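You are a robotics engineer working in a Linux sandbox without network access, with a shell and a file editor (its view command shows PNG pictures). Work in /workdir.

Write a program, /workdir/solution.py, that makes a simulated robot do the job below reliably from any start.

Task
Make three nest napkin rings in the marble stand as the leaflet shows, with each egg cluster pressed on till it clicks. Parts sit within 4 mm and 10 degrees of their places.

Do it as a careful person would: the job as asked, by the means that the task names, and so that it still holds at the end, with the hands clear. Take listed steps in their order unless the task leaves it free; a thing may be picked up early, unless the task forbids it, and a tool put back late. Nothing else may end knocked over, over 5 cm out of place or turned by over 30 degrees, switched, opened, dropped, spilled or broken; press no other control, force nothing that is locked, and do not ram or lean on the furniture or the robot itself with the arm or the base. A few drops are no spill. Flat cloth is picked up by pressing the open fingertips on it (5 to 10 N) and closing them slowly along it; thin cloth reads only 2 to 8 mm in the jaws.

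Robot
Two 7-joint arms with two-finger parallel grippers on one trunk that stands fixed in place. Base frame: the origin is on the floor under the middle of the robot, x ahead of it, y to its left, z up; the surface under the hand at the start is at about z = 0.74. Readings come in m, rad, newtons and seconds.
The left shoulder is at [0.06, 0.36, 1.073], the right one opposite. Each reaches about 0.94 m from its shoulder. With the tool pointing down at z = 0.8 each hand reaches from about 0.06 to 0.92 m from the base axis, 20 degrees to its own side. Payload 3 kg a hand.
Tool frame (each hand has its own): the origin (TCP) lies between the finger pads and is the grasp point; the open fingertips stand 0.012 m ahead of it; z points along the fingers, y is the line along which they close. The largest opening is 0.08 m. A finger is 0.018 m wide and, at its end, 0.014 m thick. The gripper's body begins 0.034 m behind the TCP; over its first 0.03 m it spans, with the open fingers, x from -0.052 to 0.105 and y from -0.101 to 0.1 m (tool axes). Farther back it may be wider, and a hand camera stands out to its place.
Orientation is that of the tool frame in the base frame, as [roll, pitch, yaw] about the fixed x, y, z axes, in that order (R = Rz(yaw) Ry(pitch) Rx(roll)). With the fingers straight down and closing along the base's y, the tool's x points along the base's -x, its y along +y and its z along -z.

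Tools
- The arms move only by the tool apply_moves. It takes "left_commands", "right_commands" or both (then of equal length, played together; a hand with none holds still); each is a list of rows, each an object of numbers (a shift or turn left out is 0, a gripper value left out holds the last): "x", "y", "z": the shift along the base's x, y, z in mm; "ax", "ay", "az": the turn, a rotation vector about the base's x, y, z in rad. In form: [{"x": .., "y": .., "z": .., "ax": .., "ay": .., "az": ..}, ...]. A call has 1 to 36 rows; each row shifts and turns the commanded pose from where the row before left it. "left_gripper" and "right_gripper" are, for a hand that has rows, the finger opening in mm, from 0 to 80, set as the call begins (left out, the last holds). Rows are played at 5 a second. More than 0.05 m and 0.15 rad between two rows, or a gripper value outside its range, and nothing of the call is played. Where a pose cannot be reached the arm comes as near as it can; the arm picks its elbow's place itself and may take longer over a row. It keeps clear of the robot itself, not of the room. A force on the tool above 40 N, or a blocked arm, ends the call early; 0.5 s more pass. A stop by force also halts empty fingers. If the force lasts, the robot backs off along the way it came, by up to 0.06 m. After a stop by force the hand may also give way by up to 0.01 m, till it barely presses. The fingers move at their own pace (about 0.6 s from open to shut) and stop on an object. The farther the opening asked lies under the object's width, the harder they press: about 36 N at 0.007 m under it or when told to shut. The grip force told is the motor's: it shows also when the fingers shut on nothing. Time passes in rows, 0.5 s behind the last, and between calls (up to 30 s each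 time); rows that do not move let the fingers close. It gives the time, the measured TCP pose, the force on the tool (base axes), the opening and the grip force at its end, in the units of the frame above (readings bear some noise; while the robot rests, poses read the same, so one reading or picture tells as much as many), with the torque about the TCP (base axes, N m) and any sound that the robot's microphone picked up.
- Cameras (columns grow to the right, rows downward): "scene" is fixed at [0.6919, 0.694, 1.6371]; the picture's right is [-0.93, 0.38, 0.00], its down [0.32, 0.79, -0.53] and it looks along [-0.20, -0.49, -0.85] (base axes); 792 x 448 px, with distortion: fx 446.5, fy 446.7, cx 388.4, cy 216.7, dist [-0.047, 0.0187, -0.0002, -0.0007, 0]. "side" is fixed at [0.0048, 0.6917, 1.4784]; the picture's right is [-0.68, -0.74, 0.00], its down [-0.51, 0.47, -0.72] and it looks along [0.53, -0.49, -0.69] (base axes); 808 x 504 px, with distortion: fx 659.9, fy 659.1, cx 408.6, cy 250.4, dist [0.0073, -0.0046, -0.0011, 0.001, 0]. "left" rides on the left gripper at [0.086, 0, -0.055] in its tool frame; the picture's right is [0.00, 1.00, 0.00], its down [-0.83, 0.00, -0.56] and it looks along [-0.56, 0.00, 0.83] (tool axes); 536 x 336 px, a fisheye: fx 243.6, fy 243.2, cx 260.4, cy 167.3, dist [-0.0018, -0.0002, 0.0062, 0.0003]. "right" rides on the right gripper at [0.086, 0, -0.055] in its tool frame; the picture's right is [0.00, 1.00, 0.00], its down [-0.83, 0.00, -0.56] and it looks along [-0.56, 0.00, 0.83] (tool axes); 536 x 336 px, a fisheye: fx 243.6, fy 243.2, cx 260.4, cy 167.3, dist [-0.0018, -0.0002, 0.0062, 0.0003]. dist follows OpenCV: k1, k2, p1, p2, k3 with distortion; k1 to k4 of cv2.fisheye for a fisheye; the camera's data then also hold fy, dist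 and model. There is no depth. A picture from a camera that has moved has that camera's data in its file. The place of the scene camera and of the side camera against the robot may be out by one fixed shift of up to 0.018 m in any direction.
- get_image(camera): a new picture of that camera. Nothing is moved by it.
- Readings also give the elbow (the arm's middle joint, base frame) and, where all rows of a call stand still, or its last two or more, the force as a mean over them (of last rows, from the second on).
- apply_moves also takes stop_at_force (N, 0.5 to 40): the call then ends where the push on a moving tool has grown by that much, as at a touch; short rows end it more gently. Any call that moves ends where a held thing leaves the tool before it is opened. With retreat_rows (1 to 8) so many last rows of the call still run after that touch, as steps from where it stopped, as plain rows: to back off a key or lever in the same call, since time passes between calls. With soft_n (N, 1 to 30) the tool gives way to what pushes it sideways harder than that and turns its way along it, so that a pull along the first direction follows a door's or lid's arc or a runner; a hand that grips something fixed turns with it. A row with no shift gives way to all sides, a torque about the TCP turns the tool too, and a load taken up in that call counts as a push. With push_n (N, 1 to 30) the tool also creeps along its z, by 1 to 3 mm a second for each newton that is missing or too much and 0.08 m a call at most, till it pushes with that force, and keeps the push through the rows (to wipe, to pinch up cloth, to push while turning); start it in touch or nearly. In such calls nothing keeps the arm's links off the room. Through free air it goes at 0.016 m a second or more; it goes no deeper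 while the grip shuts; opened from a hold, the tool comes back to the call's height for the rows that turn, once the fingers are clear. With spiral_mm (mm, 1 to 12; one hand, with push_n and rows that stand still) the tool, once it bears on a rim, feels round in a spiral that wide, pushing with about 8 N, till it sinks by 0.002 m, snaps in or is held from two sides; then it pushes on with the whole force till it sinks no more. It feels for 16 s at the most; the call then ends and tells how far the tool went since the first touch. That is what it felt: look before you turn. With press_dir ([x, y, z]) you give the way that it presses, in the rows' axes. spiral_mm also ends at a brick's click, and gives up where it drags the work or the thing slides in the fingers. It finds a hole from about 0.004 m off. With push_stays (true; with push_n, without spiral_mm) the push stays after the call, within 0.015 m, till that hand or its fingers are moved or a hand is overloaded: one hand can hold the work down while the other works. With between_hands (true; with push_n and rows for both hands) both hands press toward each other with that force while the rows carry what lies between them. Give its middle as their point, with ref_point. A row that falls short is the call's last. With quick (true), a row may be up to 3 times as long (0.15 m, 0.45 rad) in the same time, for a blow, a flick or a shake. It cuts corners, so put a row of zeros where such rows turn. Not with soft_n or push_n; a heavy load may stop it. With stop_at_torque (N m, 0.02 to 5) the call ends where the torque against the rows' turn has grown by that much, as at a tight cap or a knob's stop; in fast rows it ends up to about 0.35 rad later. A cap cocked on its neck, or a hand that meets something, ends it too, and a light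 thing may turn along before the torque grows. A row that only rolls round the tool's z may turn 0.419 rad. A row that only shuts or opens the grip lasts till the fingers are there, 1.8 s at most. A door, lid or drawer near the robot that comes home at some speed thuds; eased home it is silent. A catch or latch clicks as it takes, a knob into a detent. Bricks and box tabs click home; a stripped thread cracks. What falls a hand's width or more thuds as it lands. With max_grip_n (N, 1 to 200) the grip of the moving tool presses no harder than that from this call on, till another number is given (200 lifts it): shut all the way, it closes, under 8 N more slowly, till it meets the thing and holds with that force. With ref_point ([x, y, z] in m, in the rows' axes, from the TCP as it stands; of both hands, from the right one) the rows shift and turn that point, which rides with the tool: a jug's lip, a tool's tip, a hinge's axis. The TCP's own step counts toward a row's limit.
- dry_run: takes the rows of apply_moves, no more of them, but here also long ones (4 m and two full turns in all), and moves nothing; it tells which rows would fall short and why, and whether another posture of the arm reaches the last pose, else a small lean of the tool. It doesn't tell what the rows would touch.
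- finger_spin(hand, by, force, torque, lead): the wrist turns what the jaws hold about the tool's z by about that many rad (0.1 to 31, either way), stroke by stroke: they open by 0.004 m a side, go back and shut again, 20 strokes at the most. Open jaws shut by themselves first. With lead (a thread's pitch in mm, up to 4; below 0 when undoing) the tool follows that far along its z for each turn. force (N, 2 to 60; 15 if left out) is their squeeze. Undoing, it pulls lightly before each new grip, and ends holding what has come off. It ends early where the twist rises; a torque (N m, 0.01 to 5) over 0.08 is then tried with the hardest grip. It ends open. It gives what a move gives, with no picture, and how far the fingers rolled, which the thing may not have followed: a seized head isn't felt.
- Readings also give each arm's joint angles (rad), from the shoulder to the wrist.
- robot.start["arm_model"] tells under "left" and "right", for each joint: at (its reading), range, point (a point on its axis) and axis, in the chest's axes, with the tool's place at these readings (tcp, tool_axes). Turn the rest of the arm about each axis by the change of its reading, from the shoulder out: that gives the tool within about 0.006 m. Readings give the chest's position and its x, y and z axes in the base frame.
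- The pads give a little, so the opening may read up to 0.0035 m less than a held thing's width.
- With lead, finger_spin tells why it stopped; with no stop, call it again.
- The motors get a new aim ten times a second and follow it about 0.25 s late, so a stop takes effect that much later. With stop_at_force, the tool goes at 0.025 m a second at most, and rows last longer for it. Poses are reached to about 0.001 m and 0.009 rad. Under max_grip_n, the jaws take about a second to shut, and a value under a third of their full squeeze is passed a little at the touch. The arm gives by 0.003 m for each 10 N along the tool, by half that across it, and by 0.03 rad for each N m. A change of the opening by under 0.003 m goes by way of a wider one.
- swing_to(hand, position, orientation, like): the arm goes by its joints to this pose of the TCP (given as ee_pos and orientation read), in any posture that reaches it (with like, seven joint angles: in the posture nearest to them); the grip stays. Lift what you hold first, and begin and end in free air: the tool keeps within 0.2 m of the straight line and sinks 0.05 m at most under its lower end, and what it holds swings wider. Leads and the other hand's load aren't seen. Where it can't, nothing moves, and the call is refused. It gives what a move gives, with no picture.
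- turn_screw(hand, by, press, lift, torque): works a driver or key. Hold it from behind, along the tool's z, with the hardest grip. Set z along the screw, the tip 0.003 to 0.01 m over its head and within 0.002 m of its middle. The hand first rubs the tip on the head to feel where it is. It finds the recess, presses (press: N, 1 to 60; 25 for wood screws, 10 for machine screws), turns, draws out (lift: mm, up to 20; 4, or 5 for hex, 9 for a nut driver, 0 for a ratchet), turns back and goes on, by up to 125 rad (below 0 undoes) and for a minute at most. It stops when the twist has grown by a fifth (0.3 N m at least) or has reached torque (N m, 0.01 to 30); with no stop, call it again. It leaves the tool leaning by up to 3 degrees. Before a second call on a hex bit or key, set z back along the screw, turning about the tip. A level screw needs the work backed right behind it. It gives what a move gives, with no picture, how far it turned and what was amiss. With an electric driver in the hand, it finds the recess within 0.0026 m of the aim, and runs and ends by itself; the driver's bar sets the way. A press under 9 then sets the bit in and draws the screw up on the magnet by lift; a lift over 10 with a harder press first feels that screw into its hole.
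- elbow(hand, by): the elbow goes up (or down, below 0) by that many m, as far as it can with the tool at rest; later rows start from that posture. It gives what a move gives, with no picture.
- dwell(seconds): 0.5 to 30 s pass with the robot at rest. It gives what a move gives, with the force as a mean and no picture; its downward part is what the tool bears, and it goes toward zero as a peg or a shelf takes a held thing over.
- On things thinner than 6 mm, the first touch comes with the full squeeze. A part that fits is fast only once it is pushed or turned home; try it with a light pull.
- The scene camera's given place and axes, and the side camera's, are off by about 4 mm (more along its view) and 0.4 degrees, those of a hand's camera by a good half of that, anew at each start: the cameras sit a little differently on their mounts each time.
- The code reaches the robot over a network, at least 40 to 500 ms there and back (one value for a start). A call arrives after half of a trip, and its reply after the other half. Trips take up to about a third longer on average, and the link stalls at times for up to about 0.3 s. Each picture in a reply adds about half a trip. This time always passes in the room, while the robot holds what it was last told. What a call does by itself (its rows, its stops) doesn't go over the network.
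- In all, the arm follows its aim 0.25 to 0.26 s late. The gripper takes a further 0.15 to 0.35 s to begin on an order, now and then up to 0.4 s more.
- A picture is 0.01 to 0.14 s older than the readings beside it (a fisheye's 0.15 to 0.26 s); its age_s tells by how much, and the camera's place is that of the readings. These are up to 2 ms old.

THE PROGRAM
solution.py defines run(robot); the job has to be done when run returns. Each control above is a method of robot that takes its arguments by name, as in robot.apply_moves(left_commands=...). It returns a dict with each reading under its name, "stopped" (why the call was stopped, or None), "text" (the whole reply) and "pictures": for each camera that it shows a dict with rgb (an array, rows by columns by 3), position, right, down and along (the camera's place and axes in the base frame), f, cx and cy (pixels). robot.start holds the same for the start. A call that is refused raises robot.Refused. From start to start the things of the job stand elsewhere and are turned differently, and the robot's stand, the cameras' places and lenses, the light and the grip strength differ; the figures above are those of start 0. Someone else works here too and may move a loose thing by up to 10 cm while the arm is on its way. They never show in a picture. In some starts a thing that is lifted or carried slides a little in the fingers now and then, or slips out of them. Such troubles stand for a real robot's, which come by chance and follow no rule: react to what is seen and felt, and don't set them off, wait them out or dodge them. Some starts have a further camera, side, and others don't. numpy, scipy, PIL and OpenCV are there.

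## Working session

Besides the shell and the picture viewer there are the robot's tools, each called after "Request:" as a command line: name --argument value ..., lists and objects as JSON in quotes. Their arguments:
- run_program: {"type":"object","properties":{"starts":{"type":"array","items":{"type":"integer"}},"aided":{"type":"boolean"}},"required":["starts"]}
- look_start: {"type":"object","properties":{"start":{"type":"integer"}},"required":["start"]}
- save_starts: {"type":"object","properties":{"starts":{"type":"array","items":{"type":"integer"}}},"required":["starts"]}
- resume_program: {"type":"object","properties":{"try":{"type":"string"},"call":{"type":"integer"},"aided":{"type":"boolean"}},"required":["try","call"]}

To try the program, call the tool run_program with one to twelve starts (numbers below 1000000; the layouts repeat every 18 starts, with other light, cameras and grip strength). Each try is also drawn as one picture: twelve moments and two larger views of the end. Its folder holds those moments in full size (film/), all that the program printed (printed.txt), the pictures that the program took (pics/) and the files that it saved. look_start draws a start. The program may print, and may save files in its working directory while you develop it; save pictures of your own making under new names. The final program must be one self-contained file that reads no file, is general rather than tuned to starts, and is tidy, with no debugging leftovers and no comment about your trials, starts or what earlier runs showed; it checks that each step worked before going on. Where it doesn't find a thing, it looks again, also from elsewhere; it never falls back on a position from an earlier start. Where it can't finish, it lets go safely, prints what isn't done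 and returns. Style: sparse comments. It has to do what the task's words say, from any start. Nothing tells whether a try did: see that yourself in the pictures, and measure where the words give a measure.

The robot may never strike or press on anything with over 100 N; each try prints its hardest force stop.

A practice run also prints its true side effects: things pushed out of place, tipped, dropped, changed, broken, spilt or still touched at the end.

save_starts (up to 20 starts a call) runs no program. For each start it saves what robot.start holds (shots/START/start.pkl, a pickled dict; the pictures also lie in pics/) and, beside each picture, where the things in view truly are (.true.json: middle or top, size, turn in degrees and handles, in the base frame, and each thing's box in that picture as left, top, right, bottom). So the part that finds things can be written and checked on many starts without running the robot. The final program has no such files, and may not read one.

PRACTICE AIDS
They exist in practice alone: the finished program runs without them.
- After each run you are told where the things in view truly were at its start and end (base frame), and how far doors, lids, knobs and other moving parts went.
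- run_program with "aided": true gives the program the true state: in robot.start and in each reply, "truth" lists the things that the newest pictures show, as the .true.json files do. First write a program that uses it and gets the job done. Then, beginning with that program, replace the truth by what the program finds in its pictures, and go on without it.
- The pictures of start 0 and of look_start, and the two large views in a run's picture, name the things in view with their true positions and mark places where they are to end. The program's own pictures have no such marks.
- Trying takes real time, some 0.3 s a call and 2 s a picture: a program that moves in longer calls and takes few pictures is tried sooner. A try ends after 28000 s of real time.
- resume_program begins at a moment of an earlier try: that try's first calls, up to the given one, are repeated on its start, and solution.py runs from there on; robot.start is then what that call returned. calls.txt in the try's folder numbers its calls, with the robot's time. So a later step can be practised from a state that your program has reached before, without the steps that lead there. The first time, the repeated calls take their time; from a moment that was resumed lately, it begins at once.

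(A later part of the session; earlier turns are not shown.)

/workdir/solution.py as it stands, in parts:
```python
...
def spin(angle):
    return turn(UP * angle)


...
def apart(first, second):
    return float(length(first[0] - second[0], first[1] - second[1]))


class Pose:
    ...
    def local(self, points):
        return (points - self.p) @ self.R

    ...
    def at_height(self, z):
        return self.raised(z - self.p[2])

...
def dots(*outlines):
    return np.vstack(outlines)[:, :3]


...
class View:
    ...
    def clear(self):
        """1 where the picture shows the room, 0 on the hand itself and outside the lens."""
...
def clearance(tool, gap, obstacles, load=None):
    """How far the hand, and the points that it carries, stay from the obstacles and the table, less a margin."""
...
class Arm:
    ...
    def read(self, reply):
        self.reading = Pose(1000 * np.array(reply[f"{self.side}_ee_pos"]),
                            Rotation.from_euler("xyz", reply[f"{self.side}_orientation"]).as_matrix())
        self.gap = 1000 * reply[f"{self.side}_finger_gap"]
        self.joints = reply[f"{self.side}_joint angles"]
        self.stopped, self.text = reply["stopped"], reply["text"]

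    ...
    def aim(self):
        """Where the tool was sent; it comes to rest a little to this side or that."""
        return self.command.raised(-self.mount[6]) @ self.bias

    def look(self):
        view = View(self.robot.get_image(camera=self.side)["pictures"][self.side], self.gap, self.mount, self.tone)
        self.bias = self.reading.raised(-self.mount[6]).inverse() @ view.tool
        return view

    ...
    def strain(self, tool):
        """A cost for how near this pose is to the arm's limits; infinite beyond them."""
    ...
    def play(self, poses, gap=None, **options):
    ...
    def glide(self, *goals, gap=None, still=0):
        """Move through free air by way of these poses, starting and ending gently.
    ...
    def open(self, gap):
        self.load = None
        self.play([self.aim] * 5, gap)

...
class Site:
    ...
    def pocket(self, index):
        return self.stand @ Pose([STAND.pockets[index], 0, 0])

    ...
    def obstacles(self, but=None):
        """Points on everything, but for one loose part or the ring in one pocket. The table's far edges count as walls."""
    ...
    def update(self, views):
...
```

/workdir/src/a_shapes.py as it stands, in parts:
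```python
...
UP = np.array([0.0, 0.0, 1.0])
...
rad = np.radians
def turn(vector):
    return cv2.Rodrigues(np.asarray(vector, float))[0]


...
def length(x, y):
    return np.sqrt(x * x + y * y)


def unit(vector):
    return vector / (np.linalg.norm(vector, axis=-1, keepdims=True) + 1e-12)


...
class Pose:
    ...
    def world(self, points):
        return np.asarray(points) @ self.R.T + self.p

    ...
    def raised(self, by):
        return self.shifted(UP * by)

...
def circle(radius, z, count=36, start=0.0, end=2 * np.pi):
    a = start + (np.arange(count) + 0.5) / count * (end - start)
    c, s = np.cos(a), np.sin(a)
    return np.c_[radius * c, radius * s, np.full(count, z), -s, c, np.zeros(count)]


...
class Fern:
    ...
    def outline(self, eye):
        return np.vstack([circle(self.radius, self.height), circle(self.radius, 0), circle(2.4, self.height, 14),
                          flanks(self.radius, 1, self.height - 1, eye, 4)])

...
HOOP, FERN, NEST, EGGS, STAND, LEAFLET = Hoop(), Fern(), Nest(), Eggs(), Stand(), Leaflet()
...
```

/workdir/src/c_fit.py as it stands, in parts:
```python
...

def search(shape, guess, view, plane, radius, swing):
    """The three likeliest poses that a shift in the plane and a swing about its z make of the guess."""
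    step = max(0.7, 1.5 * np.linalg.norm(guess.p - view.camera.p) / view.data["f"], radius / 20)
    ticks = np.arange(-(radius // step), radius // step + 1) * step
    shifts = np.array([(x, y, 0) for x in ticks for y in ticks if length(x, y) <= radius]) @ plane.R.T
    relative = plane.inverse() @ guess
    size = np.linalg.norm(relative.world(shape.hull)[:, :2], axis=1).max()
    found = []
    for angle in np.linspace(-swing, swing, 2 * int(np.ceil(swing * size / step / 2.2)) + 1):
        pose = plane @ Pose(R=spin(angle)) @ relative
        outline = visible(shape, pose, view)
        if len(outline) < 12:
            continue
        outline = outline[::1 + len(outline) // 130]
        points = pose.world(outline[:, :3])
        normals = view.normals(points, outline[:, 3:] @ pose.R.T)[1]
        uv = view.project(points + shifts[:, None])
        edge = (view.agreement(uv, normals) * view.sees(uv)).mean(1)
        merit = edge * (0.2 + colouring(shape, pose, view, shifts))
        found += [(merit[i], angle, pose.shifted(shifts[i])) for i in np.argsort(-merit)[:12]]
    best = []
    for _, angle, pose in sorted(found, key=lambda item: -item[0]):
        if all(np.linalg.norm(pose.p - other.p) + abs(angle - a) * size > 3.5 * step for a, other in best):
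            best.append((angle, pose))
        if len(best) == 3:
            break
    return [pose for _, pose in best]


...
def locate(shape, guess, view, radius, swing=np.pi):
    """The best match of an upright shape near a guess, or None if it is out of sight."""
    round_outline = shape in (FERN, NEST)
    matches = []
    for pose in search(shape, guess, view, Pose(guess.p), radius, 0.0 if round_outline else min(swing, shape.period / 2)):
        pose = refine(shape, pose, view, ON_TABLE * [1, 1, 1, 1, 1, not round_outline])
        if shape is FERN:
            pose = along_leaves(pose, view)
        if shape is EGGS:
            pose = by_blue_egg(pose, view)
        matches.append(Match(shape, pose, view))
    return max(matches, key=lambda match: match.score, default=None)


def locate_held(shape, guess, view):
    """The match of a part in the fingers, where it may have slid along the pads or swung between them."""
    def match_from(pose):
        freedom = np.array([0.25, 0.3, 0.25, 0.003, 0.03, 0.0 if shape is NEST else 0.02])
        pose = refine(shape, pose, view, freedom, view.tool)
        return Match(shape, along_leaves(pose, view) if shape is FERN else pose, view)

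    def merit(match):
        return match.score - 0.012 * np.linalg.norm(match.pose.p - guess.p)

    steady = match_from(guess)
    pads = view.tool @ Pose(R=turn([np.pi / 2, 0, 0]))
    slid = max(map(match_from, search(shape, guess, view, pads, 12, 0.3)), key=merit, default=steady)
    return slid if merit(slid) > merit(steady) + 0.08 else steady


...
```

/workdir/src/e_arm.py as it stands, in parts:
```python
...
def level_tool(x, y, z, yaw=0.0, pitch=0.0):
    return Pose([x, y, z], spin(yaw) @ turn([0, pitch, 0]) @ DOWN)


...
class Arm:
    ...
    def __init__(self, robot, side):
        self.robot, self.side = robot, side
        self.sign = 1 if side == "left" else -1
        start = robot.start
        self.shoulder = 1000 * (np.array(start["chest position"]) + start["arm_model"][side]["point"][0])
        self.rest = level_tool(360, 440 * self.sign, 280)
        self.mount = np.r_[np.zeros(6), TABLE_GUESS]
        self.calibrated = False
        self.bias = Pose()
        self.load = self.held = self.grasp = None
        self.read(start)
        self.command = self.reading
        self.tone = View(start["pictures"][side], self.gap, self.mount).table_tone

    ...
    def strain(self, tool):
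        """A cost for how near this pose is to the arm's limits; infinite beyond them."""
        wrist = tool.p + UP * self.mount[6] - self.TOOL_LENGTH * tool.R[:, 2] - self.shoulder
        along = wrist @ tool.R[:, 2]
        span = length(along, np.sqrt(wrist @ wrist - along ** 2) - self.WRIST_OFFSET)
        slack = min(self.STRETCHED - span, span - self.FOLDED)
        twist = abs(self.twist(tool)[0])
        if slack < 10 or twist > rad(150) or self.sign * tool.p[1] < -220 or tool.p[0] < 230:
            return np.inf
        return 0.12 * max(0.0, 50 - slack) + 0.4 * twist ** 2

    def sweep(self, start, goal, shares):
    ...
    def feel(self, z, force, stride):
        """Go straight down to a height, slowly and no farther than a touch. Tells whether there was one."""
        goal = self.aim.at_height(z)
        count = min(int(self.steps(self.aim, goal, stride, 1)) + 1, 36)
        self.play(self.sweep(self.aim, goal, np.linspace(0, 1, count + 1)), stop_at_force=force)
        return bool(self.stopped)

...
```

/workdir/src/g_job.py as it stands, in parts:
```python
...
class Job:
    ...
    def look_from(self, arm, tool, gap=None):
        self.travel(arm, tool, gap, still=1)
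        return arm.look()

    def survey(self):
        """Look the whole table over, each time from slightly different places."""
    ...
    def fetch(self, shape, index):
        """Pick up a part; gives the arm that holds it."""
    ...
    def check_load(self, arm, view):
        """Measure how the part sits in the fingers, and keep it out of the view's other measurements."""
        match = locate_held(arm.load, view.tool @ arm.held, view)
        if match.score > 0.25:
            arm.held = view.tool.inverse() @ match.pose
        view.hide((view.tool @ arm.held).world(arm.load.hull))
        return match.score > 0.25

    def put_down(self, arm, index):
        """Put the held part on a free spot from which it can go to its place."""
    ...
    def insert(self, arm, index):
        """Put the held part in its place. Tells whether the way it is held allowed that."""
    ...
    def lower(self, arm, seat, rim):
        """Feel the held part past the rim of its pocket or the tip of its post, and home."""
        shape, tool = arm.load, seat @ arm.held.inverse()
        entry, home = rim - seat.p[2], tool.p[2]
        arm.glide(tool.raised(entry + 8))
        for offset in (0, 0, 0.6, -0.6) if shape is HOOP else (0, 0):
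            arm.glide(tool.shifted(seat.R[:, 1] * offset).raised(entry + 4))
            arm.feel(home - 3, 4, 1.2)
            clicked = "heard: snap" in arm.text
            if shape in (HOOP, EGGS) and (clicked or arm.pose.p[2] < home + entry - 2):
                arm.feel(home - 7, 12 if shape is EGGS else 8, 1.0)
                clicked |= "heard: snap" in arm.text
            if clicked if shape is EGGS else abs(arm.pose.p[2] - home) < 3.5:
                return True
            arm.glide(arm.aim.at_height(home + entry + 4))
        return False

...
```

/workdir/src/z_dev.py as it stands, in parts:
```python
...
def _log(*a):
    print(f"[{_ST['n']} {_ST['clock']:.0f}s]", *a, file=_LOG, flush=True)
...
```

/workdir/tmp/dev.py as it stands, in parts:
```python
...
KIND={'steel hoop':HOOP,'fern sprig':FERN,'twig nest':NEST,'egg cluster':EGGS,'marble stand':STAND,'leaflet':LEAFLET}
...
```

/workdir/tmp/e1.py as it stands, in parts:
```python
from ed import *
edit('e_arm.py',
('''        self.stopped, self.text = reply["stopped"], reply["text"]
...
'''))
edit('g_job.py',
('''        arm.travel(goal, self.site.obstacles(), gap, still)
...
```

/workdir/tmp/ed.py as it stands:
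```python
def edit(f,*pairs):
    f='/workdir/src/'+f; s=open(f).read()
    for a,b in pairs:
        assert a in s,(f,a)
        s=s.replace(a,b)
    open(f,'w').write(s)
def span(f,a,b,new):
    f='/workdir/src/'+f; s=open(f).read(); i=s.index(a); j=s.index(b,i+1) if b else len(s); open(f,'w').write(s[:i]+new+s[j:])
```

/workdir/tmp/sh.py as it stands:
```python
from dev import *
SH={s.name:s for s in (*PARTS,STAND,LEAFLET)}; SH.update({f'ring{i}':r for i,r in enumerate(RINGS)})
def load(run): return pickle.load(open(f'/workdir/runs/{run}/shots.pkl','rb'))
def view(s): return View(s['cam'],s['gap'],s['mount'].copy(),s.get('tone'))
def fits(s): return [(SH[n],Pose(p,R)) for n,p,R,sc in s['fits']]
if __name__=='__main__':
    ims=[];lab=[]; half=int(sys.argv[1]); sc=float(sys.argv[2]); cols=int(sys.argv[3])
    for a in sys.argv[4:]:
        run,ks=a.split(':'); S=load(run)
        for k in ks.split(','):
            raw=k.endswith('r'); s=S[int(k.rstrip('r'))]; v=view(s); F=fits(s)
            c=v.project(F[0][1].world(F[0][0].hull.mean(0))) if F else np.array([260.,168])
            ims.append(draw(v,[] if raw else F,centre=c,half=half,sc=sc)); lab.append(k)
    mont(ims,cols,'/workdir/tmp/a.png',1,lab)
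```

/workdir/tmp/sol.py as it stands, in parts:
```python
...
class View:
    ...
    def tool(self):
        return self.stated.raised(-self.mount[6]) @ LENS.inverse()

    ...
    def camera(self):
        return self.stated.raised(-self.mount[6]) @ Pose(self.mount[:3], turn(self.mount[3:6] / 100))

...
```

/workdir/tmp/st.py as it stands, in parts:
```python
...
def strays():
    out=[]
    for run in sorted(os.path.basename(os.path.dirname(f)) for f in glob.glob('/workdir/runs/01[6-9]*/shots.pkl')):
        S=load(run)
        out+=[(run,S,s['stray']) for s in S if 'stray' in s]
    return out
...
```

```bash
cd /workdir
cat > tmp/e2.py <<'E'
from ed import *
edit('a_shapes.py',('''        return np.vstack([circle(self.radius, self.height), circle(self.radius, 0), circle(2.4, self.height, 14),''','''        return np.vstack([circle(8.0, self.height), circle(8.3, 0), circle(2.5, self.height, 14),'''))
span('c_fit.py','def search(','    relative =','''def search(shape, guess, view, plane, reach, swing):
    """The three likeliest poses that a shift in the plane (so far along its x and y) and a swing about its z make."""
    step = max(0.7, 1.5 * np.linalg.norm(guess.p - view.camera.p) / view.data["f"], max(reach) / 20)
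    ticks = np.arange(-(max(reach) // step), max(reach) // step + 1) * step
    shifts = np.array([(x, y, 0) for x in ticks for y in ticks if length(x / reach[0], y / reach[1]) <= 1]) @ plane.R.T
''')
edit('c_fit.py',('Pose(guess.p), radius, 0.0 if round_outline else min(swing, shape.period / 2)):','Pose(guess.p), (radius, radius), swing):'),
('''    matches = []
    for pose in search(''','''    swing = 0.0 if round_outline else min(swing, shape.period / 2)
    matches = []
    for pose in search('''),
('where it may have slid along the pads or swung between them','where it may have sunk along the pads or swung between them'),
('''    pads = view.tool @ Pose(R=turn([np.pi / 2, 0, 0]))
    slid = max(map(match_from, search(shape, guess, view, pads, 12, 0.3)), key=merit, default=steady)
''','''    closing = view.tool.R[:, 1]
    across = unit(np.cross(UP, closing))
    pads = Pose(view.tool.p, np.c_[across, np.cross(closing, across), closing])
    slid = max(map(match_from, search(shape, guess.raised(-3.5), view, pads, (1.6, 6.0), 0.25)), key=merit, default=steady)
'''))
edit('e_arm.py',('level_tool(360, 440 * self.sign, 280)','level_tool(380, 470 * self.sign, 440)'),
('''        if slack < 10 or twist > rad(150) or self.sign * tool.p[1] < -220 or tool.p[0] < 230:
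            return np.inf
        return 0.12 * max(0.0, 50 - slack) + 0.4 * twist ** 2
''','''        across = -self.sign * tool.p[1]
        if slack < 10 or twist > rad(150) or across > 380 or tool.p[0] < 230:
            return np.inf
        return 0.12 * max(0.0, 50 - slack) + 0.4 * twist ** 2 + 0.02 * max(0.0, across - 220)
'''))
edit('g_job.py',('''            arm.feel(home - 3, 4, 1.2)
''','''            touched = arm.feel(home - 4, 4, 1.2)
'''),('else abs(arm.pose.p[2] - home) < 3.5:','else touched and abs(arm.pose.p[2] - home) < 3.5:'))
E
cd tmp && python e2.py && cat > t9.py <<'E'
from sh import *
import os
from multiprocessing import Pool
def one(f):
    run=os.path.basename(os.path.dirname(f)); S=load(run); out=[]; last=-9
    for k,s in enumerate(S):
        if not s['load'] or not s['fits'] or s['fits'][0][0]!=s['load']: continue
        if k==last+1: last=k; continue
        last=k
        v=view(s); g=v.tool@Pose(*s['held']); sh=SH[s['load']]; m=locate_held(sh,g,v)
        c0=np.array([2.2 if sh is EGGS else 0,0,{HOOP:32.9,FERN:4.3,NEST:6.9,EGGS:12.7}[sh]])
        T=[t for t in s['truth'] if KIND.get(t['name']) is sh]
        if not T: continue
        cc=lambda t:np.array(t['centre'])*1000-[0,0,740]
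        t=min(T,key=lambda t:np.linalg.norm(cc(t)-g.world(c0)))
        a=v.tool.R.T@(cc(t)-g.world(c0)); b=v.tool.R.T@(m.pose.world(c0)-g.world(c0))
        if np.linalg.norm(a)>30: continue
        if np.linalg.norm(b)>1.3 or abs(t['tilt']-np.degrees(m.pose.tilt))>4 or np.linalg.norm(a)>3.6 or m.score<0.4: print(run[4:],k,sh.name[:4],'true',a.round(1),t['tilt'],'fit',b.round(1),round(np.degrees(m.pose.tilt)),round(m.score,2),flush=True)
Pool(2).map(one,sorted(glob.glob('/workdir/runs/01[0126]*/shots.pkl')))
E
python t9.py; grep -h "stop_at_force': 4}" -A1 ../runs/01[01]*/log.txt | grep -B1 "LOWER \(fern\|nest\) True" | grep -v LOWER | grep -vc "stopped\|^--"; grep -h "LOWER \(fern\|nest\|hoop\) True" ../runs/01[01]*/log.txt | sed 's/.*LOWER \(....\) True \[ *[^ ]* *[^ ]* *\([^] ]*\).*/\1 \2/' | sort -k2 -n | sed -n '1,3p;$p'
```

```text
start19 12 hoop true [0.1 0.3 2.6] 1 fit [0.1 0.5 2.7] 0 0.72
start19 41 nest true [-0.1  0.2  0. ] 0 fit [-0.1  0.3 -0.3] 0 0.23
start33 12 hoop true [ 0.7 -0.6  1. ] 4 fit [0.3 0.2 2.1] 2 0.64
start29 19 hoop true [-0.8 -0.1  2. ] 0 fit [ 0.1 -0.1  2. ] 0 0.71
start33 18 hoop true [-0.7 -0.3  2.2] 4 fit [-0.3  0.2  2.5] 3 0.66
start32 64 nest true [ 0.5  0.4 -0.1] 0 fit [0.2 0.3 0.1] 0 0.26
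start20 54 fern true [ 3.8  0.2 -1.1] 178 fit [1.4 0.1 2.1] 8 0.53
start19 121 nest true [-3.6 -0.2 -0.4] 180 fit [ 0.1 -0.1 -0.1] 1 0.34
5
fern -1.3
hoop -1.2
fern -0.9
nest 1.
```

```bash
cd /workdir && grep -h -B1 "LOWER \(fern\|nest\) True" runs/01[01]*/log.txt | grep -v "^--" | paste - - | grep -v stopped | cut -c1-200; grep -h -B2 "LOWER hoop True" runs/01[01]*/log.txt | grep "force': 4" | grep -v stopped | cut -c1-200; grep -h -B1 "LOWER \(fern\|nest\) True" runs/011_start2[02]/log.txt | cut -c1-260 | head -12; cd tmp; python sh.py 110 2.2 3 011_start19:41,41r 011_start32:64,64r 011_start19:44,47
```

```text
[156 351s]     l 22 [  0.    0.  -25.3] {'stop_at_force': 4} -> [624.3 119.4 813.7] gap 17.1 F [-0.9, 0.3, 3.4]  	[156 351s] LOWER fern True [ 0.1 -0.6 -0. ]
[231 571s]     r 15 [  0.    0.  -16.9] {'stop_at_force': 4} -> [707.2  62.4 821.9] gap 49.8 F [-0.1, 0.0, 2.7]  	[231 571s] LOWER nest True [ 0.4 -0.4  0.2]
[137 295s]     l 22 [  0.    0.  -25.3] {'stop_at_force': 4} -> [702.2 156.3 813. ] gap 17.4 F [-0.4, 0.5, 2.1]  	[137 295s] LOWER fern True [ 0.1  0.3 -0.3]
[214 484s]     l 22 [  0.    0.  -25.3] {'stop_at_force': 4} -> [629.6 155.  812.2] gap 17.6 F [-0.4, -0.3, 2.7]  	[214 484s] LOWER fern True [ 0.2  0.1 -0.4]
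[97 213s]     l 22 [  0.    0.  -25.2] {'stop_at_force': 4} -> [555.6 372.9 813.1] gap 17.5 F [0.3, 0.4, 2.1]  	[97 213s] LOWER fern True [-1.2 -0.8 -0.3]
[46 106s]     l 16 [  0.   0. -18.] {'stop_at_force': 4} -> [558.2 373.  798.8] gap 21.5 F [2.0, -1.0, 2.6]  
[73 182s]     l 15 [  0.   0. -18.] {'stop_at_force': 4} -> [496.4 130.9 795.8] gap 21.7 F [-0.5, -0.7, 1.2]  
[111 238s]     l 22 [  0.    0.  -25.4] {'stop_at_force': 4} -> [552.8 320.  812.8] gap 17.4 F [-0.2, -0.6, 0.0] stopped in row 21 (left hand): the force on the tool changed by as much as was asked; the commanded pose now lies on the row's line, as far along a
[111 238s] LOWER fern True [ 0.6  0.1 -0.5]
--
[127 270s]     l 22 [  0.    0.  -25.4] {'stop_at_force': 4} -> [578.  223.1 812.7] gap 17.4 F [0.6, -0.3, 0.1] stopped in row 22 (left hand): the force on the tool changed by as much as was asked; the commanded pose now lies on the row's line, as far along as
[127 270s] LOWER fern True [-0.3 -0.  -0.6]
--
[143 308s]     l 22 [  0.    0.  -25.5] {'stop_at_force': 4} -> [602.8 124.7 812.6] gap 17.3 F [0.4, 0.9, 0.6] stopped in row 22 (left hand): the force on the tool changed by as much as was asked; the commanded pose now lies on the row's line, as far along as 
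[143 308s] LOWER fern True [ 0.5 -0.5 -0.2]
--
[159 341s]     l 14 [  0.    0.  -16.8] {'stop_at_force': 4} -> [553.5 320.4 823.2] gap 49.6 F [-0.7, 0.5, -0.1] stopped in row 14 (left hand): the force on the tool changed by as much as was asked; the commanded pose now lies on the row's line, as far along a
[159 341s] LOWER nest True [0.8 0.2 0. ]
--
```

View /workdir/tmp/a.png

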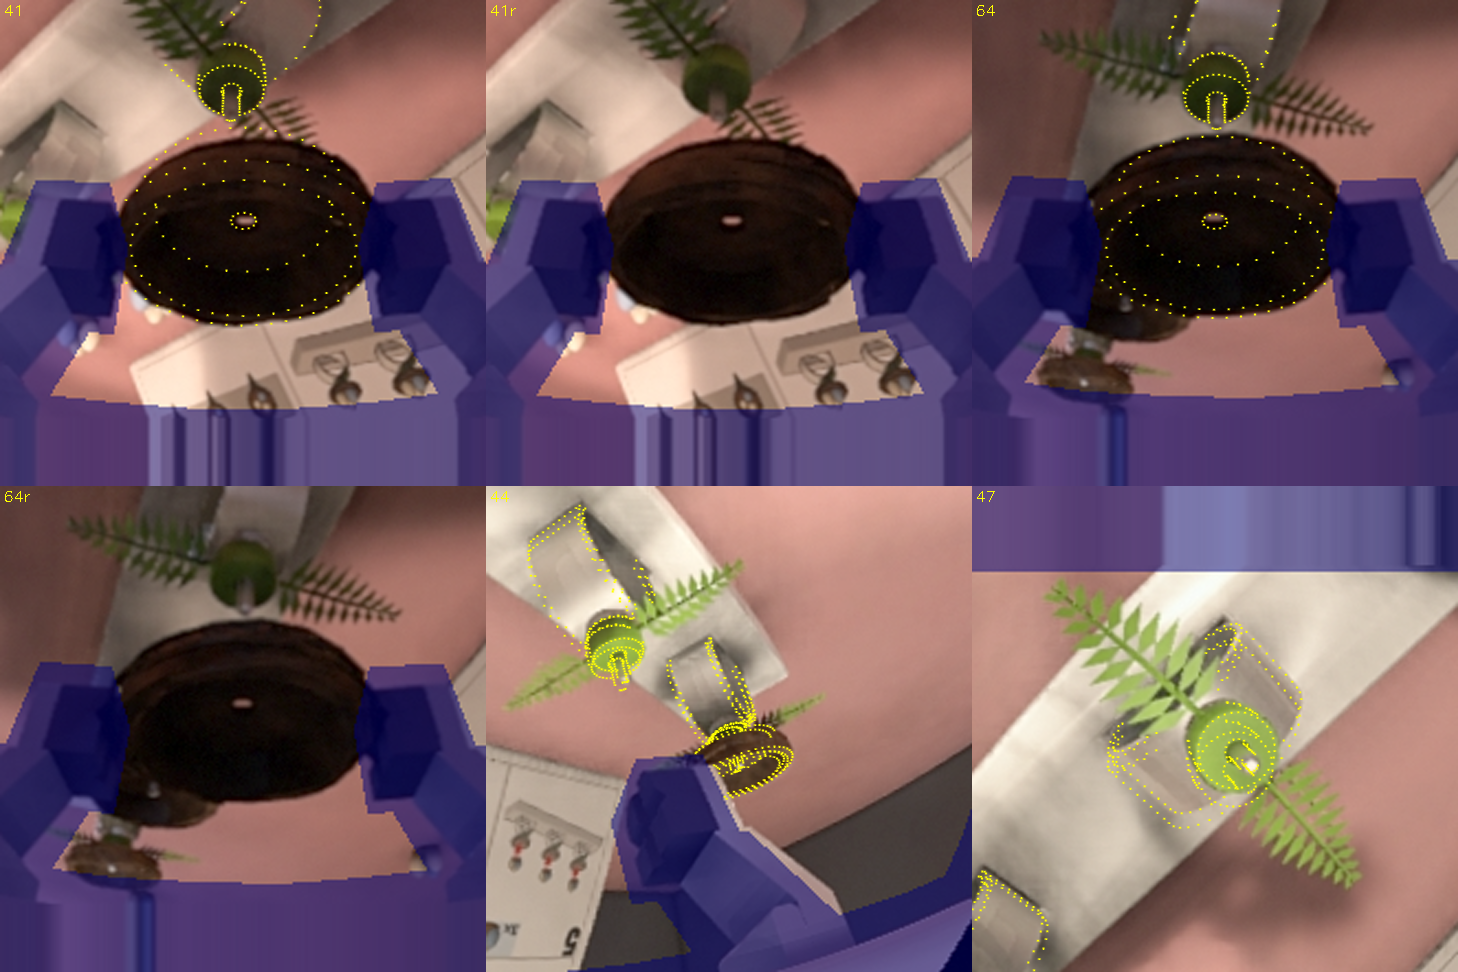

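```bash
cd /workdir && cat > tmp/e3.py <<'E'
from ed import *
edit('c_fit.py',('return match.score - 0.012','return match.edge - 0.012'))
edit('g_job.py',('''        if match.score > 0.25:
            arm.held''','''        if match.edge > 0.25:
            arm.held'''),('return match.score > 0.25','return match.edge > 0.25'),('home - 4, 4, 1.2','home - 5, 4, 1.2'))
E
cd tmp && python e3.py && cd .. && cat > tmp/hoop_tail.py <<'E'

class _Dropped(Exception): pass
def _experiment(robot):
    job = Job(robot); job.survey(); rng = np.random.default_rng(int(job.site.stand.p[0] * 100)); out = []
    trig = {}; play = Arm.play; strays = []; shape = HOOP
    def dplay(arm, poses, gap=None, **o):
        if trig and arm.load and not o:
            for i, p in enumerate(poses):
                if i > 3 and apart((p @ arm.held).p, trig['at']) < trig['d']:
                    if i > 4: play(arm, poses[:i - 3])
                    w = arm.grasp.width; arm.load = None; trig['where'] = (p @ arm.held).p
                    rest = poses[i - 4:i + 4]
                    play(arm, rest + rest[-1:] * 2, w + 4)
                    raise _Dropped()
        play(arm, poses, gap, **o)
    Arm.play = dplay
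    obst = Site.obstacles
    Site.obstacles = lambda s, but=None: np.vstack([obst(s, but)] + strays)
    for index in range(3):
        for attempt in range(4):
            trig.clear()
            try:
                arm = job.fetch(shape, index); at = job.site.pocket(index).p
                if arm.grasp.by_post: job.put_down(arm, index); continue
                trig.update(at=at, d=rng.uniform(30, 75) if rng.random() < 0.6 else max(rng.uniform(0.3, 0.8) * apart(arm.pose.p, at), 40))
                if job.insert(arm, index): break
                trig.clear(); job.put_down(arm, index)
            except _Dropped:
                at, d = trig['where'], trig['d']; trig.clear()
                arm.glide(arm.aim.at_height(170), gap=80, still=3); arm.look()
                known = [p.pose.p for p in job.site.loose] + [s.mean(0) for s in strays] + [job.site.pocket(i).p for i, c in enumerate(job.site.built) if c]
                T = [t for t in _ST['truth'] if t['name'] == 'steel hoop' and min([apart(np.array(t['centre']) * 1000, k) for k in known] + [99]) > 9]
                if not T: out.append('?'); break
                t = min(T, key=lambda t: apart(np.array(t['centre']) * 1000, at)); c = np.array(t['centre']) * 1000 - [0, 0, 740]
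                l = job.site.pocket(index).local(c); first = len(_SHOTS)
                out.append(f"h:d{d:.0f},h{at[2]:.0f},t{t['tilt']},y{l[1]:.0f},z{c[2]:.0f}")
                if t['tilt'] < 3 and c[2] < 36:
                    job.site.loose.insert(0, SimpleNamespace(shape=HOOP, pose=Pose([c[0], c[1], 0], spin(rad(t['yaw']))), score=1)); continue
                strays.append(c + dots(circle(30, 0, 12), circle(30, 25, 12), circle(30, -10, 12)))
                spot = c + rng.normal(size=3) * 10
                for yaw, pitch, z in ((65, 0, 135), (20, 20, 135), (-20, -12, 150), (-65, 0, 135), (120, 0, 135), (-120, 0, 135)):
                    tool = level_tool(*spot[:2], z, rad(yaw), rad(pitch))
                    if arm.strain(tool) < 8 and clearance(tool, 80, job.site.obstacles()) > 12: job.look_from(arm, tool, 80)
                _SHOTS[first - 1]['stray'] = dict(shape=shape.name, truth=t, first=first, last=len(_SHOTS), at=at, index=index, built=list(job.site.built), stand=(job.site.stand.p, job.site.stand.R), tag=out[-1])
                _log('STRAY', out[-1], first, len(_SHOTS))
                break
            except Setback as e:
                out.append(str(e)[:24].replace(' ', '_')); trig.clear()
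                for arm in job.arms:
                    if arm.load: arm.open(70)
                try: job.survey()
                except Setback: pass
                break
    print(' '.join(out))
    job.survey()
_run = _experiment
E
cat src/*.py tmp/hoop_tail.py > solution.py; python -c "import ast;ast.parse(open('solution.py').read())"
```

```text
(no output)
```

Request:
run_program --starts '[26,27,28,30,31,32,33,34]' --aided true

```text
start 26: the program ran to its end; ended at 395 s after 177 calls; force stops 0; side effects: none; picture: runs/018_start26/film.png
truly, at the start (base frame, m): marble stand middle [0.605, 0.05, 0.751], turned -90.0 degrees; steel hoop middle [0.614, 0.341, 0.773], turned 23.0 degrees; fern sprig middle [0.476, 0.092, 0.744], turned 129.0 degrees; twig nest middle [0.52, -0.014, 0.747], turned -179.0 degrees; steel hoop middle [0.729, 0.041, 0.773], turned -30.0 degrees; fern sprig middle [0.41, 0.257, 0.744], turned 109.0 degrees; twig nest middle [0.704, -0.151, 0.747], turned -70.0 degrees; steel hoop middle [0.69, 0.28, 0.773], turned 178.0 degrees; fern sprig middle [0.527, 0.228, 0.744], turned 90.0 degrees; twig nest middle [0.712, 0.155, 0.747], turned -15.0 degrees; egg cluster middle [0.419, -0.147, 0.753], turned -157.0 degrees; egg cluster middle [0.734, -0.07, 0.753], turned -136.0 degrees; egg cluster middle [0.48, -0.217, 0.753], turned 52.0 degrees; leaflet middle [0.917, 0.062, 0.873], turned -90.0 degrees
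truly, at the end (base frame, m): marble stand middle [0.605, 0.05, 0.751], turned -90.0 degrees; steel hoop middle [0.644, 0.269, 0.751], turned -25.0 degrees; fern sprig middle [0.476, 0.092, 0.744], turned 129.0 degrees; twig nest middle [0.52, -0.014, 0.747], turned -179.0 degrees; steel hoop middle [0.66, 0.0, 0.759], turned -92.0 degrees; fern sprig middle [0.41, 0.257, 0.744], turned 109.0 degrees; twig nest middle [0.704, -0.151, 0.747], turned -70.0 degrees; steel hoop middle [0.624, 0.153, 0.774], turned 108.0 degrees; fern sprig middle [0.527, 0.228, 0.744], turned 90.0 degrees; twig nest middle [0.712, 0.155, 0.747], turned -15.0 degrees; egg cluster middle [0.419, -0.147, 0.753], turned -157.0 degrees; egg cluster middle [0.734, -0.07, 0.753], turned -136.0 degrees; egg cluster middle [0.48, -0.217, 0.753], turned 52.0 degrees
h:d57,h36,t0,y67,z33 h:d59,h36,t0,y77,z33 h:d33,h36,t0,y58,z33 h:d48,h36,t90,y38,z11 h:d73,h78,t90,y18,z34 h:d63,h27,t75,y55,z19
calls 177 pics 44 clock 395.3 cpu 23

start 27: the program ran to its end; ended at 333 s after 179 calls; force stops 0; side effects: none; picture: runs/018_start27/film.png
truly, at the start (base frame, m): marble stand middle [0.59, 0.35, 0.751], turned 88.0 degrees; steel hoop middle [0.67, 0.279, 0.773], turned -69.0 degrees; fern sprig middle [0.513, 0.103, 0.744], turned -137.0 degrees; twig nest middle [0.732, -0.112, 0.747], turned 53.0 degrees; steel hoop middle [0.751, 0.342, 0.773], turned 81.0 degrees; fern sprig middle [0.415, 0.428, 0.744], turned 160.0 degrees; twig nest middle [0.447, -0.044, 0.747], turned -21.0 degrees; steel hoop middle [0.623, 0.146, 0.773], turned -60.0 degrees; fern sprig middle [0.43, 0.307, 0.744], turned -119.0 degrees; twig nest middle [0.726, 0.028, 0.747],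 turned -106.0 degrees; egg cluster middle [0.653, 0.012, 0.753], turned 173.0 degrees; egg cluster middle [0.562, -0.005, 0.753], turned -9.0 degrees; egg cluster middle [0.742, 0.174, 0.753], turned 79.0 degrees
truly, at the end (base frame, m): marble stand middle [0.59, 0.35, 0.751], turned 88.0 degrees; steel hoop middle [0.68, 0.279, 0.773], turned -95.0 degrees; fern sprig middle [0.513, 0.103, 0.744], turned -137.0 degrees; twig nest middle [0.732, -0.112, 0.747], turned 53.0 degrees; steel hoop middle [0.751, 0.342, 0.773], turned 81.0 degrees; fern sprig middle [0.415, 0.428, 0.744], turned 160.0 degrees; twig nest middle [0.447, -0.044, 0.747], turned -21.0 degrees; steel hoop middle [0.633, 0.307, 0.768], turned -88.0 degrees; fern sprig middle [0.43, 0.307, 0.744], turned -119.0 degrees; twig nest middle [0.726, 0.028, 0.747], turned -106.0 degrees; egg cluster middle [0.653, 0.012, 0.753], turned 173.0 degrees; egg cluster middle [0.562, -0.005, 0.753], turned -9.0 degrees; egg cluster middle [0.742, 0.174, 0.753], turned 79.0 degrees
h:d69,h35,t0,y71,z33 h:d40,h37,t0,y73,z33 h:d32,h38,t0,y52,z33 h:d40,h40,t0,y58,z33 h:d41,h36,t0,y61,z33 h:d57,h36,t0,y59,z33 h:d49,h36,t0,y58,z33 h:d40,h36,t0,y57,z33 h:d36,h36,t57,y48,z28
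calls 179 pics 40 clock 333.1 cpu 25

start 28: the program ran to its end; ended at 327 s after 166 calls; force stops 0; side effects: none; picture: runs/018_start28/film.png
truly, at the start (base frame, m): marble stand middle [0.605, 0.2, 0.751], turned -90.0 degrees; steel hoop middle [0.451, 0.329, 0.773], turned -10.0 degrees; fern sprig middle [0.711, 0.369, 0.744], turned -54.0 degrees; twig nest middle [0.711, 0.034, 0.747], turned 79.0 degrees; steel hoop middle [0.707, 0.162, 0.773], turned 36.0 degrees; fern sprig middle [0.519, 0.423, 0.744], turned 35.0 degrees; twig nest middle [0.733, 0.267, 0.747], turned -152.0 degrees; steel hoop middle [0.762, 0.505, 0.773], turned 77.0 degrees; fern sprig middle [0.481, 0.186, 0.744], turned -35.0 degrees; twig nest middle [0.847, -0.116, 0.747], turned 29.0 degrees; egg cluster middle [0.552, -0.044, 0.753], turned 146.0 degrees; egg cluster middle [0.646, -0.013, 0.753], turned 156.0 degrees; egg cluster middle [0.612, -0.189, 0.753], turned 95.0 degrees; leaflet middle [0.905, 0.256, 0.873], turned -91.0 degrees
truly, at the end (base frame, m): marble stand middle [0.605, 0.2, 0.751], turned -90.0 degrees; steel hoop middle [0.514, 0.281, 0.751], turned -71.0 degrees; fern sprig middle [0.711, 0.369, 0.744], turned -54.0 degrees; twig nest middle [0.711, 0.034, 0.747], turned 79.0 degrees; steel hoop middle [0.674, 0.197, 0.751], turned 49.0 degrees; fern sprig middle [0.519, 0.423, 0.744], turned 35.0 degrees; twig nest middle [0.733, 0.267, 0.747], turned -152.0 degrees; steel hoop middle [0.555, 0.072, 0.76], turned 91.0 degrees; fern sprig middle [0.481, 0.186, 0.744], turned -35.0 degrees; twig nest middle [0.847, -0.116, 0.747], turned 29.0 degrees; egg cluster middle [0.552, -0.044, 0.753], turned 146.0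 degrees; egg cluster middle [0.646, -0.013, 0.753], turned 156.0 degrees; egg cluster middle [0.612, -0.189, 0.753], turned 95.0 degrees
put down 116
h:d50,h35,t0,y-63,z33 h:d130,h12,t90,y68,z11 h:d46,h35,t90,y-92,z11 h:d52,h36,t74,y-52,z20
calls 166 pics 42 clock 326.8 cpu 22

start 30: the program ran to its end; ended at 396 s after 182 calls; force stops 0; side effects: none; picture: runs/018_start30/film.png
truly, at the start (base frame, m): marble stand middle [0.649, 0.195, 0.751], turned -88.0 degrees; steel hoop middle [0.795, 0.226, 0.773], turned -93.0 degrees; fern sprig middle [0.674, 0.425, 0.744], turned 104.0 degrees; twig nest middle [0.82, -0.003, 0.747], turned 96.0 degrees; steel hoop middle [0.473, 0.152, 0.773], turned -49.0 degrees; fern sprig middle [0.505, 0.32, 0.744], turned -88.0 degrees; twig nest middle [0.515, -0.141, 0.747], turned -79.0 degrees; steel hoop middle [0.785, 0.317, 0.773], turned 56.0 degrees; fern sprig middle [0.4, 0.436, 0.744], turned -50.0 degrees; twig nest middle [0.735, -0.176, 0.747], turned 90.0 degrees; egg cluster middle [0.779, 0.163, 0.753], turned -177.0 degrees; egg cluster middle [0.738, -0.002, 0.753], turned -76.0 degrees; egg cluster middle [0.483, 0.046, 0.753], turned 118.0 degrees; leaflet middle [0.98, 0.203, 0.873], turned -92.0 degrees
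truly, at the end (base frame, m): marble stand middle [0.649, 0.195, 0.751], turned -88.0 degrees; steel hoop middle [0.698, 0.216, 0.773], turned -93.0 degrees; fern sprig middle [0.674, 0.425, 0.744], turned 104.0 degrees; twig nest middle [0.82, -0.003, 0.747], turned 96.0 degrees; steel hoop middle [0.601, 0.27, 0.768], turned -84.0 degrees; fern sprig middle [0.505, 0.32, 0.744], turned -88.0 degrees; twig nest middle [0.515, -0.141, 0.747], turned -79.0 degrees; steel hoop middle [0.597, 0.12, 0.759], turned 85.0 degrees; fern sprig middle [0.4, 0.436, 0.744], turned -50.0 degrees; twig nest middle [0.735, -0.176, 0.747], turned 90.0 degrees; egg cluster middle [0.779, 0.163, 0.753], turned -177.0 degrees; egg cluster middle [0.738, -0.002, 0.753], turned -76.0 degrees; egg cluster middle [0.483, 0.046, 0.753], turned 118.0 degrees
put down 122
h:d56,h36,t0,y-80,z33 h:d40,h37,t0,y-77,z33 h:d40,h36,t57,y-41,z28 h:d38,h36,t0,y54,z33 h:d73,h78,t0,y97,z33 h:d43,h36,t0,y-75,z33 h:d40,h37,t75,y-51,z19
calls 182 pics 43 clock 395.7 cpu 22

start 31: the program ran to its end; ended at 399 s after 188 calls; force stops 0; side effects: none; picture: runs/018_start31/film.png
truly, at the start (base frame, m): marble stand middle [0.615, 0.206, 0.751], turned 169.0 degrees; steel hoop middle [0.576, 0.031, 0.773], turned -62.0 degrees; fern sprig middle [0.371, 0.467, 0.744], turned -126.0 degrees; twig nest middle [0.353, -0.037, 0.747], turned 38.0 degrees; steel hoop middle [0.561, 0.307, 0.773], turned 9.0 degrees; fern sprig middle [0.709, 0.56, 0.744], turned -125.0 degrees; twig nest middle [0.586, -0.136, 0.747], turned -152.0 degrees; steel hoop middle [0.755, 0.414, 0.773], turned -123.0 degrees; fern sprig middle [0.557, 0.398, 0.744], turned 112.0 degrees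; twig nest middle [0.75, 0.011, 0.747], turned -102.0 degrees; egg cluster middle [0.622, -0.038, 0.753], turned 167.0 degrees; egg cluster middle [0.666, 0.041, 0.753], turned 144.0 degrees; egg cluster middle [0.724, -0.142, 0.753], turned -157.0 degrees; leaflet middle [0.907, 0.164, 0.873], turned -90.0 degrees; bud vase middle [0.97, -0.36, 0.815], turned -70.0 degrees
truly, at the end (base frame, m): marble stand middle [0.615, 0.206, 0.751], turned 169.0 degrees; steel hoop middle [0.666, 0.146, 0.773], turned -17.0 degrees; fern sprig middle [0.371, 0.467, 0.744], turned -126.0 degrees; twig nest middle [0.353, -0.037, 0.747], turned 38.0 degrees; steel hoop middle [0.545, 0.295, 0.773], turned 4.0 degrees; fern sprig middle [0.709, 0.56, 0.744], turned -125.0 degrees; twig nest middle [0.586, -0.136, 0.747], turned -152.0 degrees; steel hoop middle [0.755, 0.414, 0.773], turned -123.0 degrees; fern sprig middle [0.557, 0.398, 0.744], turned 112.0 degrees; twig nest middle [0.75, 0.011, 0.747], turned -102.0 degrees; egg cluster middle [0.622, -0.038, 0.753], turned 167.0 degrees; egg cluster middle [0.666, 0.041, 0.753], turned 144.0 degrees; egg cluster middle [0.724, -0.142, 0.753], turned -157.0 degrees
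h:d58,h33,t0,y81,z33 h:d68,h36,t0,y78,z33 h:d40,h36,t0,y72,z33 h:d63,h28,t0,y-119,z33 h:d64,h36,t0,y-85,z33 h:d54,h35,t0,y-79,z33 h:d67,h36,t0,y-75,z33 h:d33,h35,t0,y-74,z33 h:d31,h36,t0,y-59,z33 h:d45,h35,t0,y-58,z33 h:d40,h36,t0,y-55,z33 h:d61,h36,t0,y-50,z33
calls 188 pics 41 clock 398.9 cpu 24

start 32: the program ran to its end; ended at 376 s after 199 calls; force stops 0; side effects: none; picture: runs/018_start32/film.png
truly, at the start (base frame, m): marble stand middle [0.621, 0.056, 0.751], turned -96.0 degrees; steel hoop middle [0.606, 0.286, 0.773], turned -128.0 degrees; fern sprig middle [0.355, 0.211, 0.744], turned 125.0 degrees; twig nest middle [0.524, 0.162, 0.747], turned 146.0 degrees; steel hoop middle [0.712, 0.192, 0.773], turned 74.0 degrees; fern sprig middle [0.621, 0.431, 0.744], turned 98.0 degrees; twig nest middle [0.422, -0.278, 0.747], turned -144.0 degrees; steel hoop middle [0.446, 0.091, 0.773], turned 166.0 degrees; fern sprig middle [0.389, 0.423, 0.744], turned -126.0 degrees; twig nest middle [0.641, -0.164, 0.747], turned -22.0 degrees; egg cluster middle [0.51, -0.09, 0.753], turned -23.0 degrees; egg cluster middle [0.646, -0.342, 0.753], turned 158.0 degrees; egg cluster middle [0.876, -0.159, 0.753], turned 83.0 degrees; leaflet middle [0.856, 0.205, 0.873], turned -91.0 degrees
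truly, at the end (base frame, m): marble stand middle [0.621, 0.056, 0.751], turned -96.0 degrees; steel hoop middle [0.65, 0.245, 0.773], turned -113.0 degrees; fern sprig middle [0.355, 0.211, 0.744], turned 125.0 degrees; twig nest middle [0.524, 0.162, 0.747], turned 146.0 degrees; steel hoop middle [0.712, 0.192, 0.773], turned 74.0 degrees; fern sprig middle [0.621, 0.431, 0.744], turned 98.0 degrees; twig nest middle [0.422, -0.278, 0.747], turned -144.0 degrees; steel hoop middle [0.557, -0.013, 0.773], turned 89.0 degrees; fern sprig middle [0.389, 0.423, 0.744], turned -126.0 degrees; twig nest middle [0.641, -0.164, 0.747], turned -22.0 degrees; egg cluster middle [0.51, -0.09, 0.753], turned -23.0 degrees; egg cluster middle [0.646, -0.342, 0.753], turned 158.0 degrees; egg cluster middle [0.876, -0.159, 0.753], turned 83.0 degrees
h:d51,h36,t0,y9,z33 h:d142,h12,t0,y-140,z33 h:d45,h35,t0,y-67,z33 h:d55,h36,t0,y-62,z33 h:d33,h36,t0,y-56,z33 h:d66,h35,t0,y-59,z33 h:d47,h36,t0,y-56,z33 h:d72,h35,t0,y-56,z33 h:d85,h18,t0,y-105,z33 h:d49,h36,t0,y-75,z33 h:d40,h36,t0,y-67,z33 h:d36,h36,t0,y-57,z33
calls 199 pics 41 clock 375.6 cpu 23

start 33: the program ran to its end; ended at 372 s after 185 calls; force stops 0; side effects: none; picture: runs/018_start33/film.png
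truly, at the start (base frame, m): marble stand middle [0.586, 0.279, 0.751], turned -74.0 degrees; steel hoop middle [0.419, 0.276, 0.773], turned 88.0 degrees; fern sprig middle [0.731, 0.366, 0.744], turned -87.0 degrees; twig nest middle [0.655, -0.072, 0.747], turned -29.0 degrees; steel hoop middle [0.662, 0.537, 0.773], turned 57.0 degrees; fern sprig middle [0.729, 0.463, 0.744], turned 159.0 degrees; twig nest middle [0.458, 0.199, 0.747], turned -169.0 degrees; steel hoop middle [0.458, 0.545, 0.773], turned -41.0 degrees; fern sprig middle [0.704, 0.641, 0.744], turned -82.0 degrees; twig nest middle [0.707, 0.068, 0.747], turned 62.0 degrees; egg cluster middle [0.778, -0.002, 0.753], turned -23.0 degrees; egg cluster middle [0.71, 0.268, 0.753], turned -53.0 degrees; egg cluster middle [0.385, 0.139, 0.753], turned 85.0 degrees; bud vase middle [0.97, -0.26, 0.815], turned -70.0 degrees
truly, at the end (base frame, m): marble stand middle [0.586, 0.279, 0.751], turned -74.0 degrees; steel hoop middle [0.53, 0.286, 0.76], turned 100.0 degrees; fern sprig middle [0.731, 0.366, 0.744], turned -87.0 degrees; twig nest middle [0.655, -0.072, 0.747], turned -29.0 degrees; steel hoop middle [0.638, 0.233, 0.774], turned -74.0 degrees; fern sprig middle [0.729, 0.463, 0.744], turned 159.0 degrees; twig nest middle [0.458, 0.199, 0.747], turned -169.0 degrees; steel hoop middle [0.6, 0.421, 0.759], turned -62.0 degrees; fern sprig middle [0.704, 0.641, 0.744], turned -82.0 degrees; twig nest middle [0.707, 0.068, 0.747], turned 62.0 degrees; egg cluster middle [0.778, -0.002, 0.753], turned -23.0 degrees; egg cluster middle [0.71, 0.268, 0.753], turned -53.0 degrees; egg cluster middle [0.385, 0.139, 0.753], turned 85.0 degrees
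h:d64,h30,t75,y54,z19 h:d85,h17,t74,y-51,z20 h:d73,h36,t0,y79,z33 h:d54,h35,t0,y60,z33 h:d69,h36,t0,y59,z33 h:d40,h35,t35,y39,z34
calls 185 pics 44 clock 371.5 cpu 22

start 34: the program ran to its end; ended at 433 s after 175 calls; force stops 0; side effects: none; picture: runs/018_start34/film.png
truly, at the start (base frame, m): marble stand middle [0.498, 0.13, 0.751], turned 0.0 degrees; steel hoop middle [0.725, 0.594, 0.773], turned -83.0 degrees; fern sprig middle [0.69, 0.441, 0.744], turned -104.0 degrees; twig nest middle [0.375, -0.047, 0.747], turned 167.0 degrees; steel hoop middle [0.586, 0.398, 0.773], turned 41.0 degrees; fern sprig middle [0.527, 0.614, 0.744], turned -161.0 degrees; twig nest middle [0.707, -0.03, 0.747], turned 152.0 degrees; steel hoop middle [0.713, 0.37, 0.773], turned -23.0 degrees; fern sprig middle [0.545, 0.284, 0.744], turned 61.0 degrees; twig nest middle [0.69, 0.215, 0.747], turned 8.0 degrees; egg cluster middle [0.499, 0.025, 0.753], turned 38.0 degrees; egg cluster middle [0.634, -0.062, 0.753], turned -104.0 degrees; egg cluster middle [0.656, -0.169, 0.753], turned -3.0 degrees
truly, at the end (base frame, m): marble stand middle [0.552, 0.139, 0.751], turned 1.0 degrees; steel hoop middle [0.524, 0.315, 0.751], turned -31.0 degrees; fern sprig middle [0.69, 0.441, 0.744], turned -104.0 degrees; twig nest middle [0.375, -0.047, 0.747], turned 167.0 degrees; steel hoop middle [0.458, 0.291, 0.751], turned 19.0 degrees; fern sprig middle [0.527, 0.614, 0.744], turned -161.0 degrees; twig nest middle [0.707, -0.03, 0.747], turned 152.0 degrees; steel hoop middle [0.557, 0.189, 0.773], turned 2.0 degrees; fern sprig middle [0.522, 0.212, 0.744], turned -55.0 degrees; twig nest middle [0.69, 0.215, 0.747], turned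 8.0 degrees; egg cluster middle [0.499, 0.025, 0.753], turned 38.0 degrees; egg cluster middle [0.634, -0.062, 0.753], turned -104.0 degrees; egg cluster middle [0.656, -0.169, 0.753], turned -3.0 degrees
h:d212,h11,t0,y229,z33 h:d36,h37,t0,y59,z33 h:d126,h13,t90,y162,z11 h:d194,h24,t90,y186,z11 h:d39,h36,t0,y60,z33 one_fern_is_no_longer_wh
calls 175 pics 44 clock 433.1 cpu 25
```

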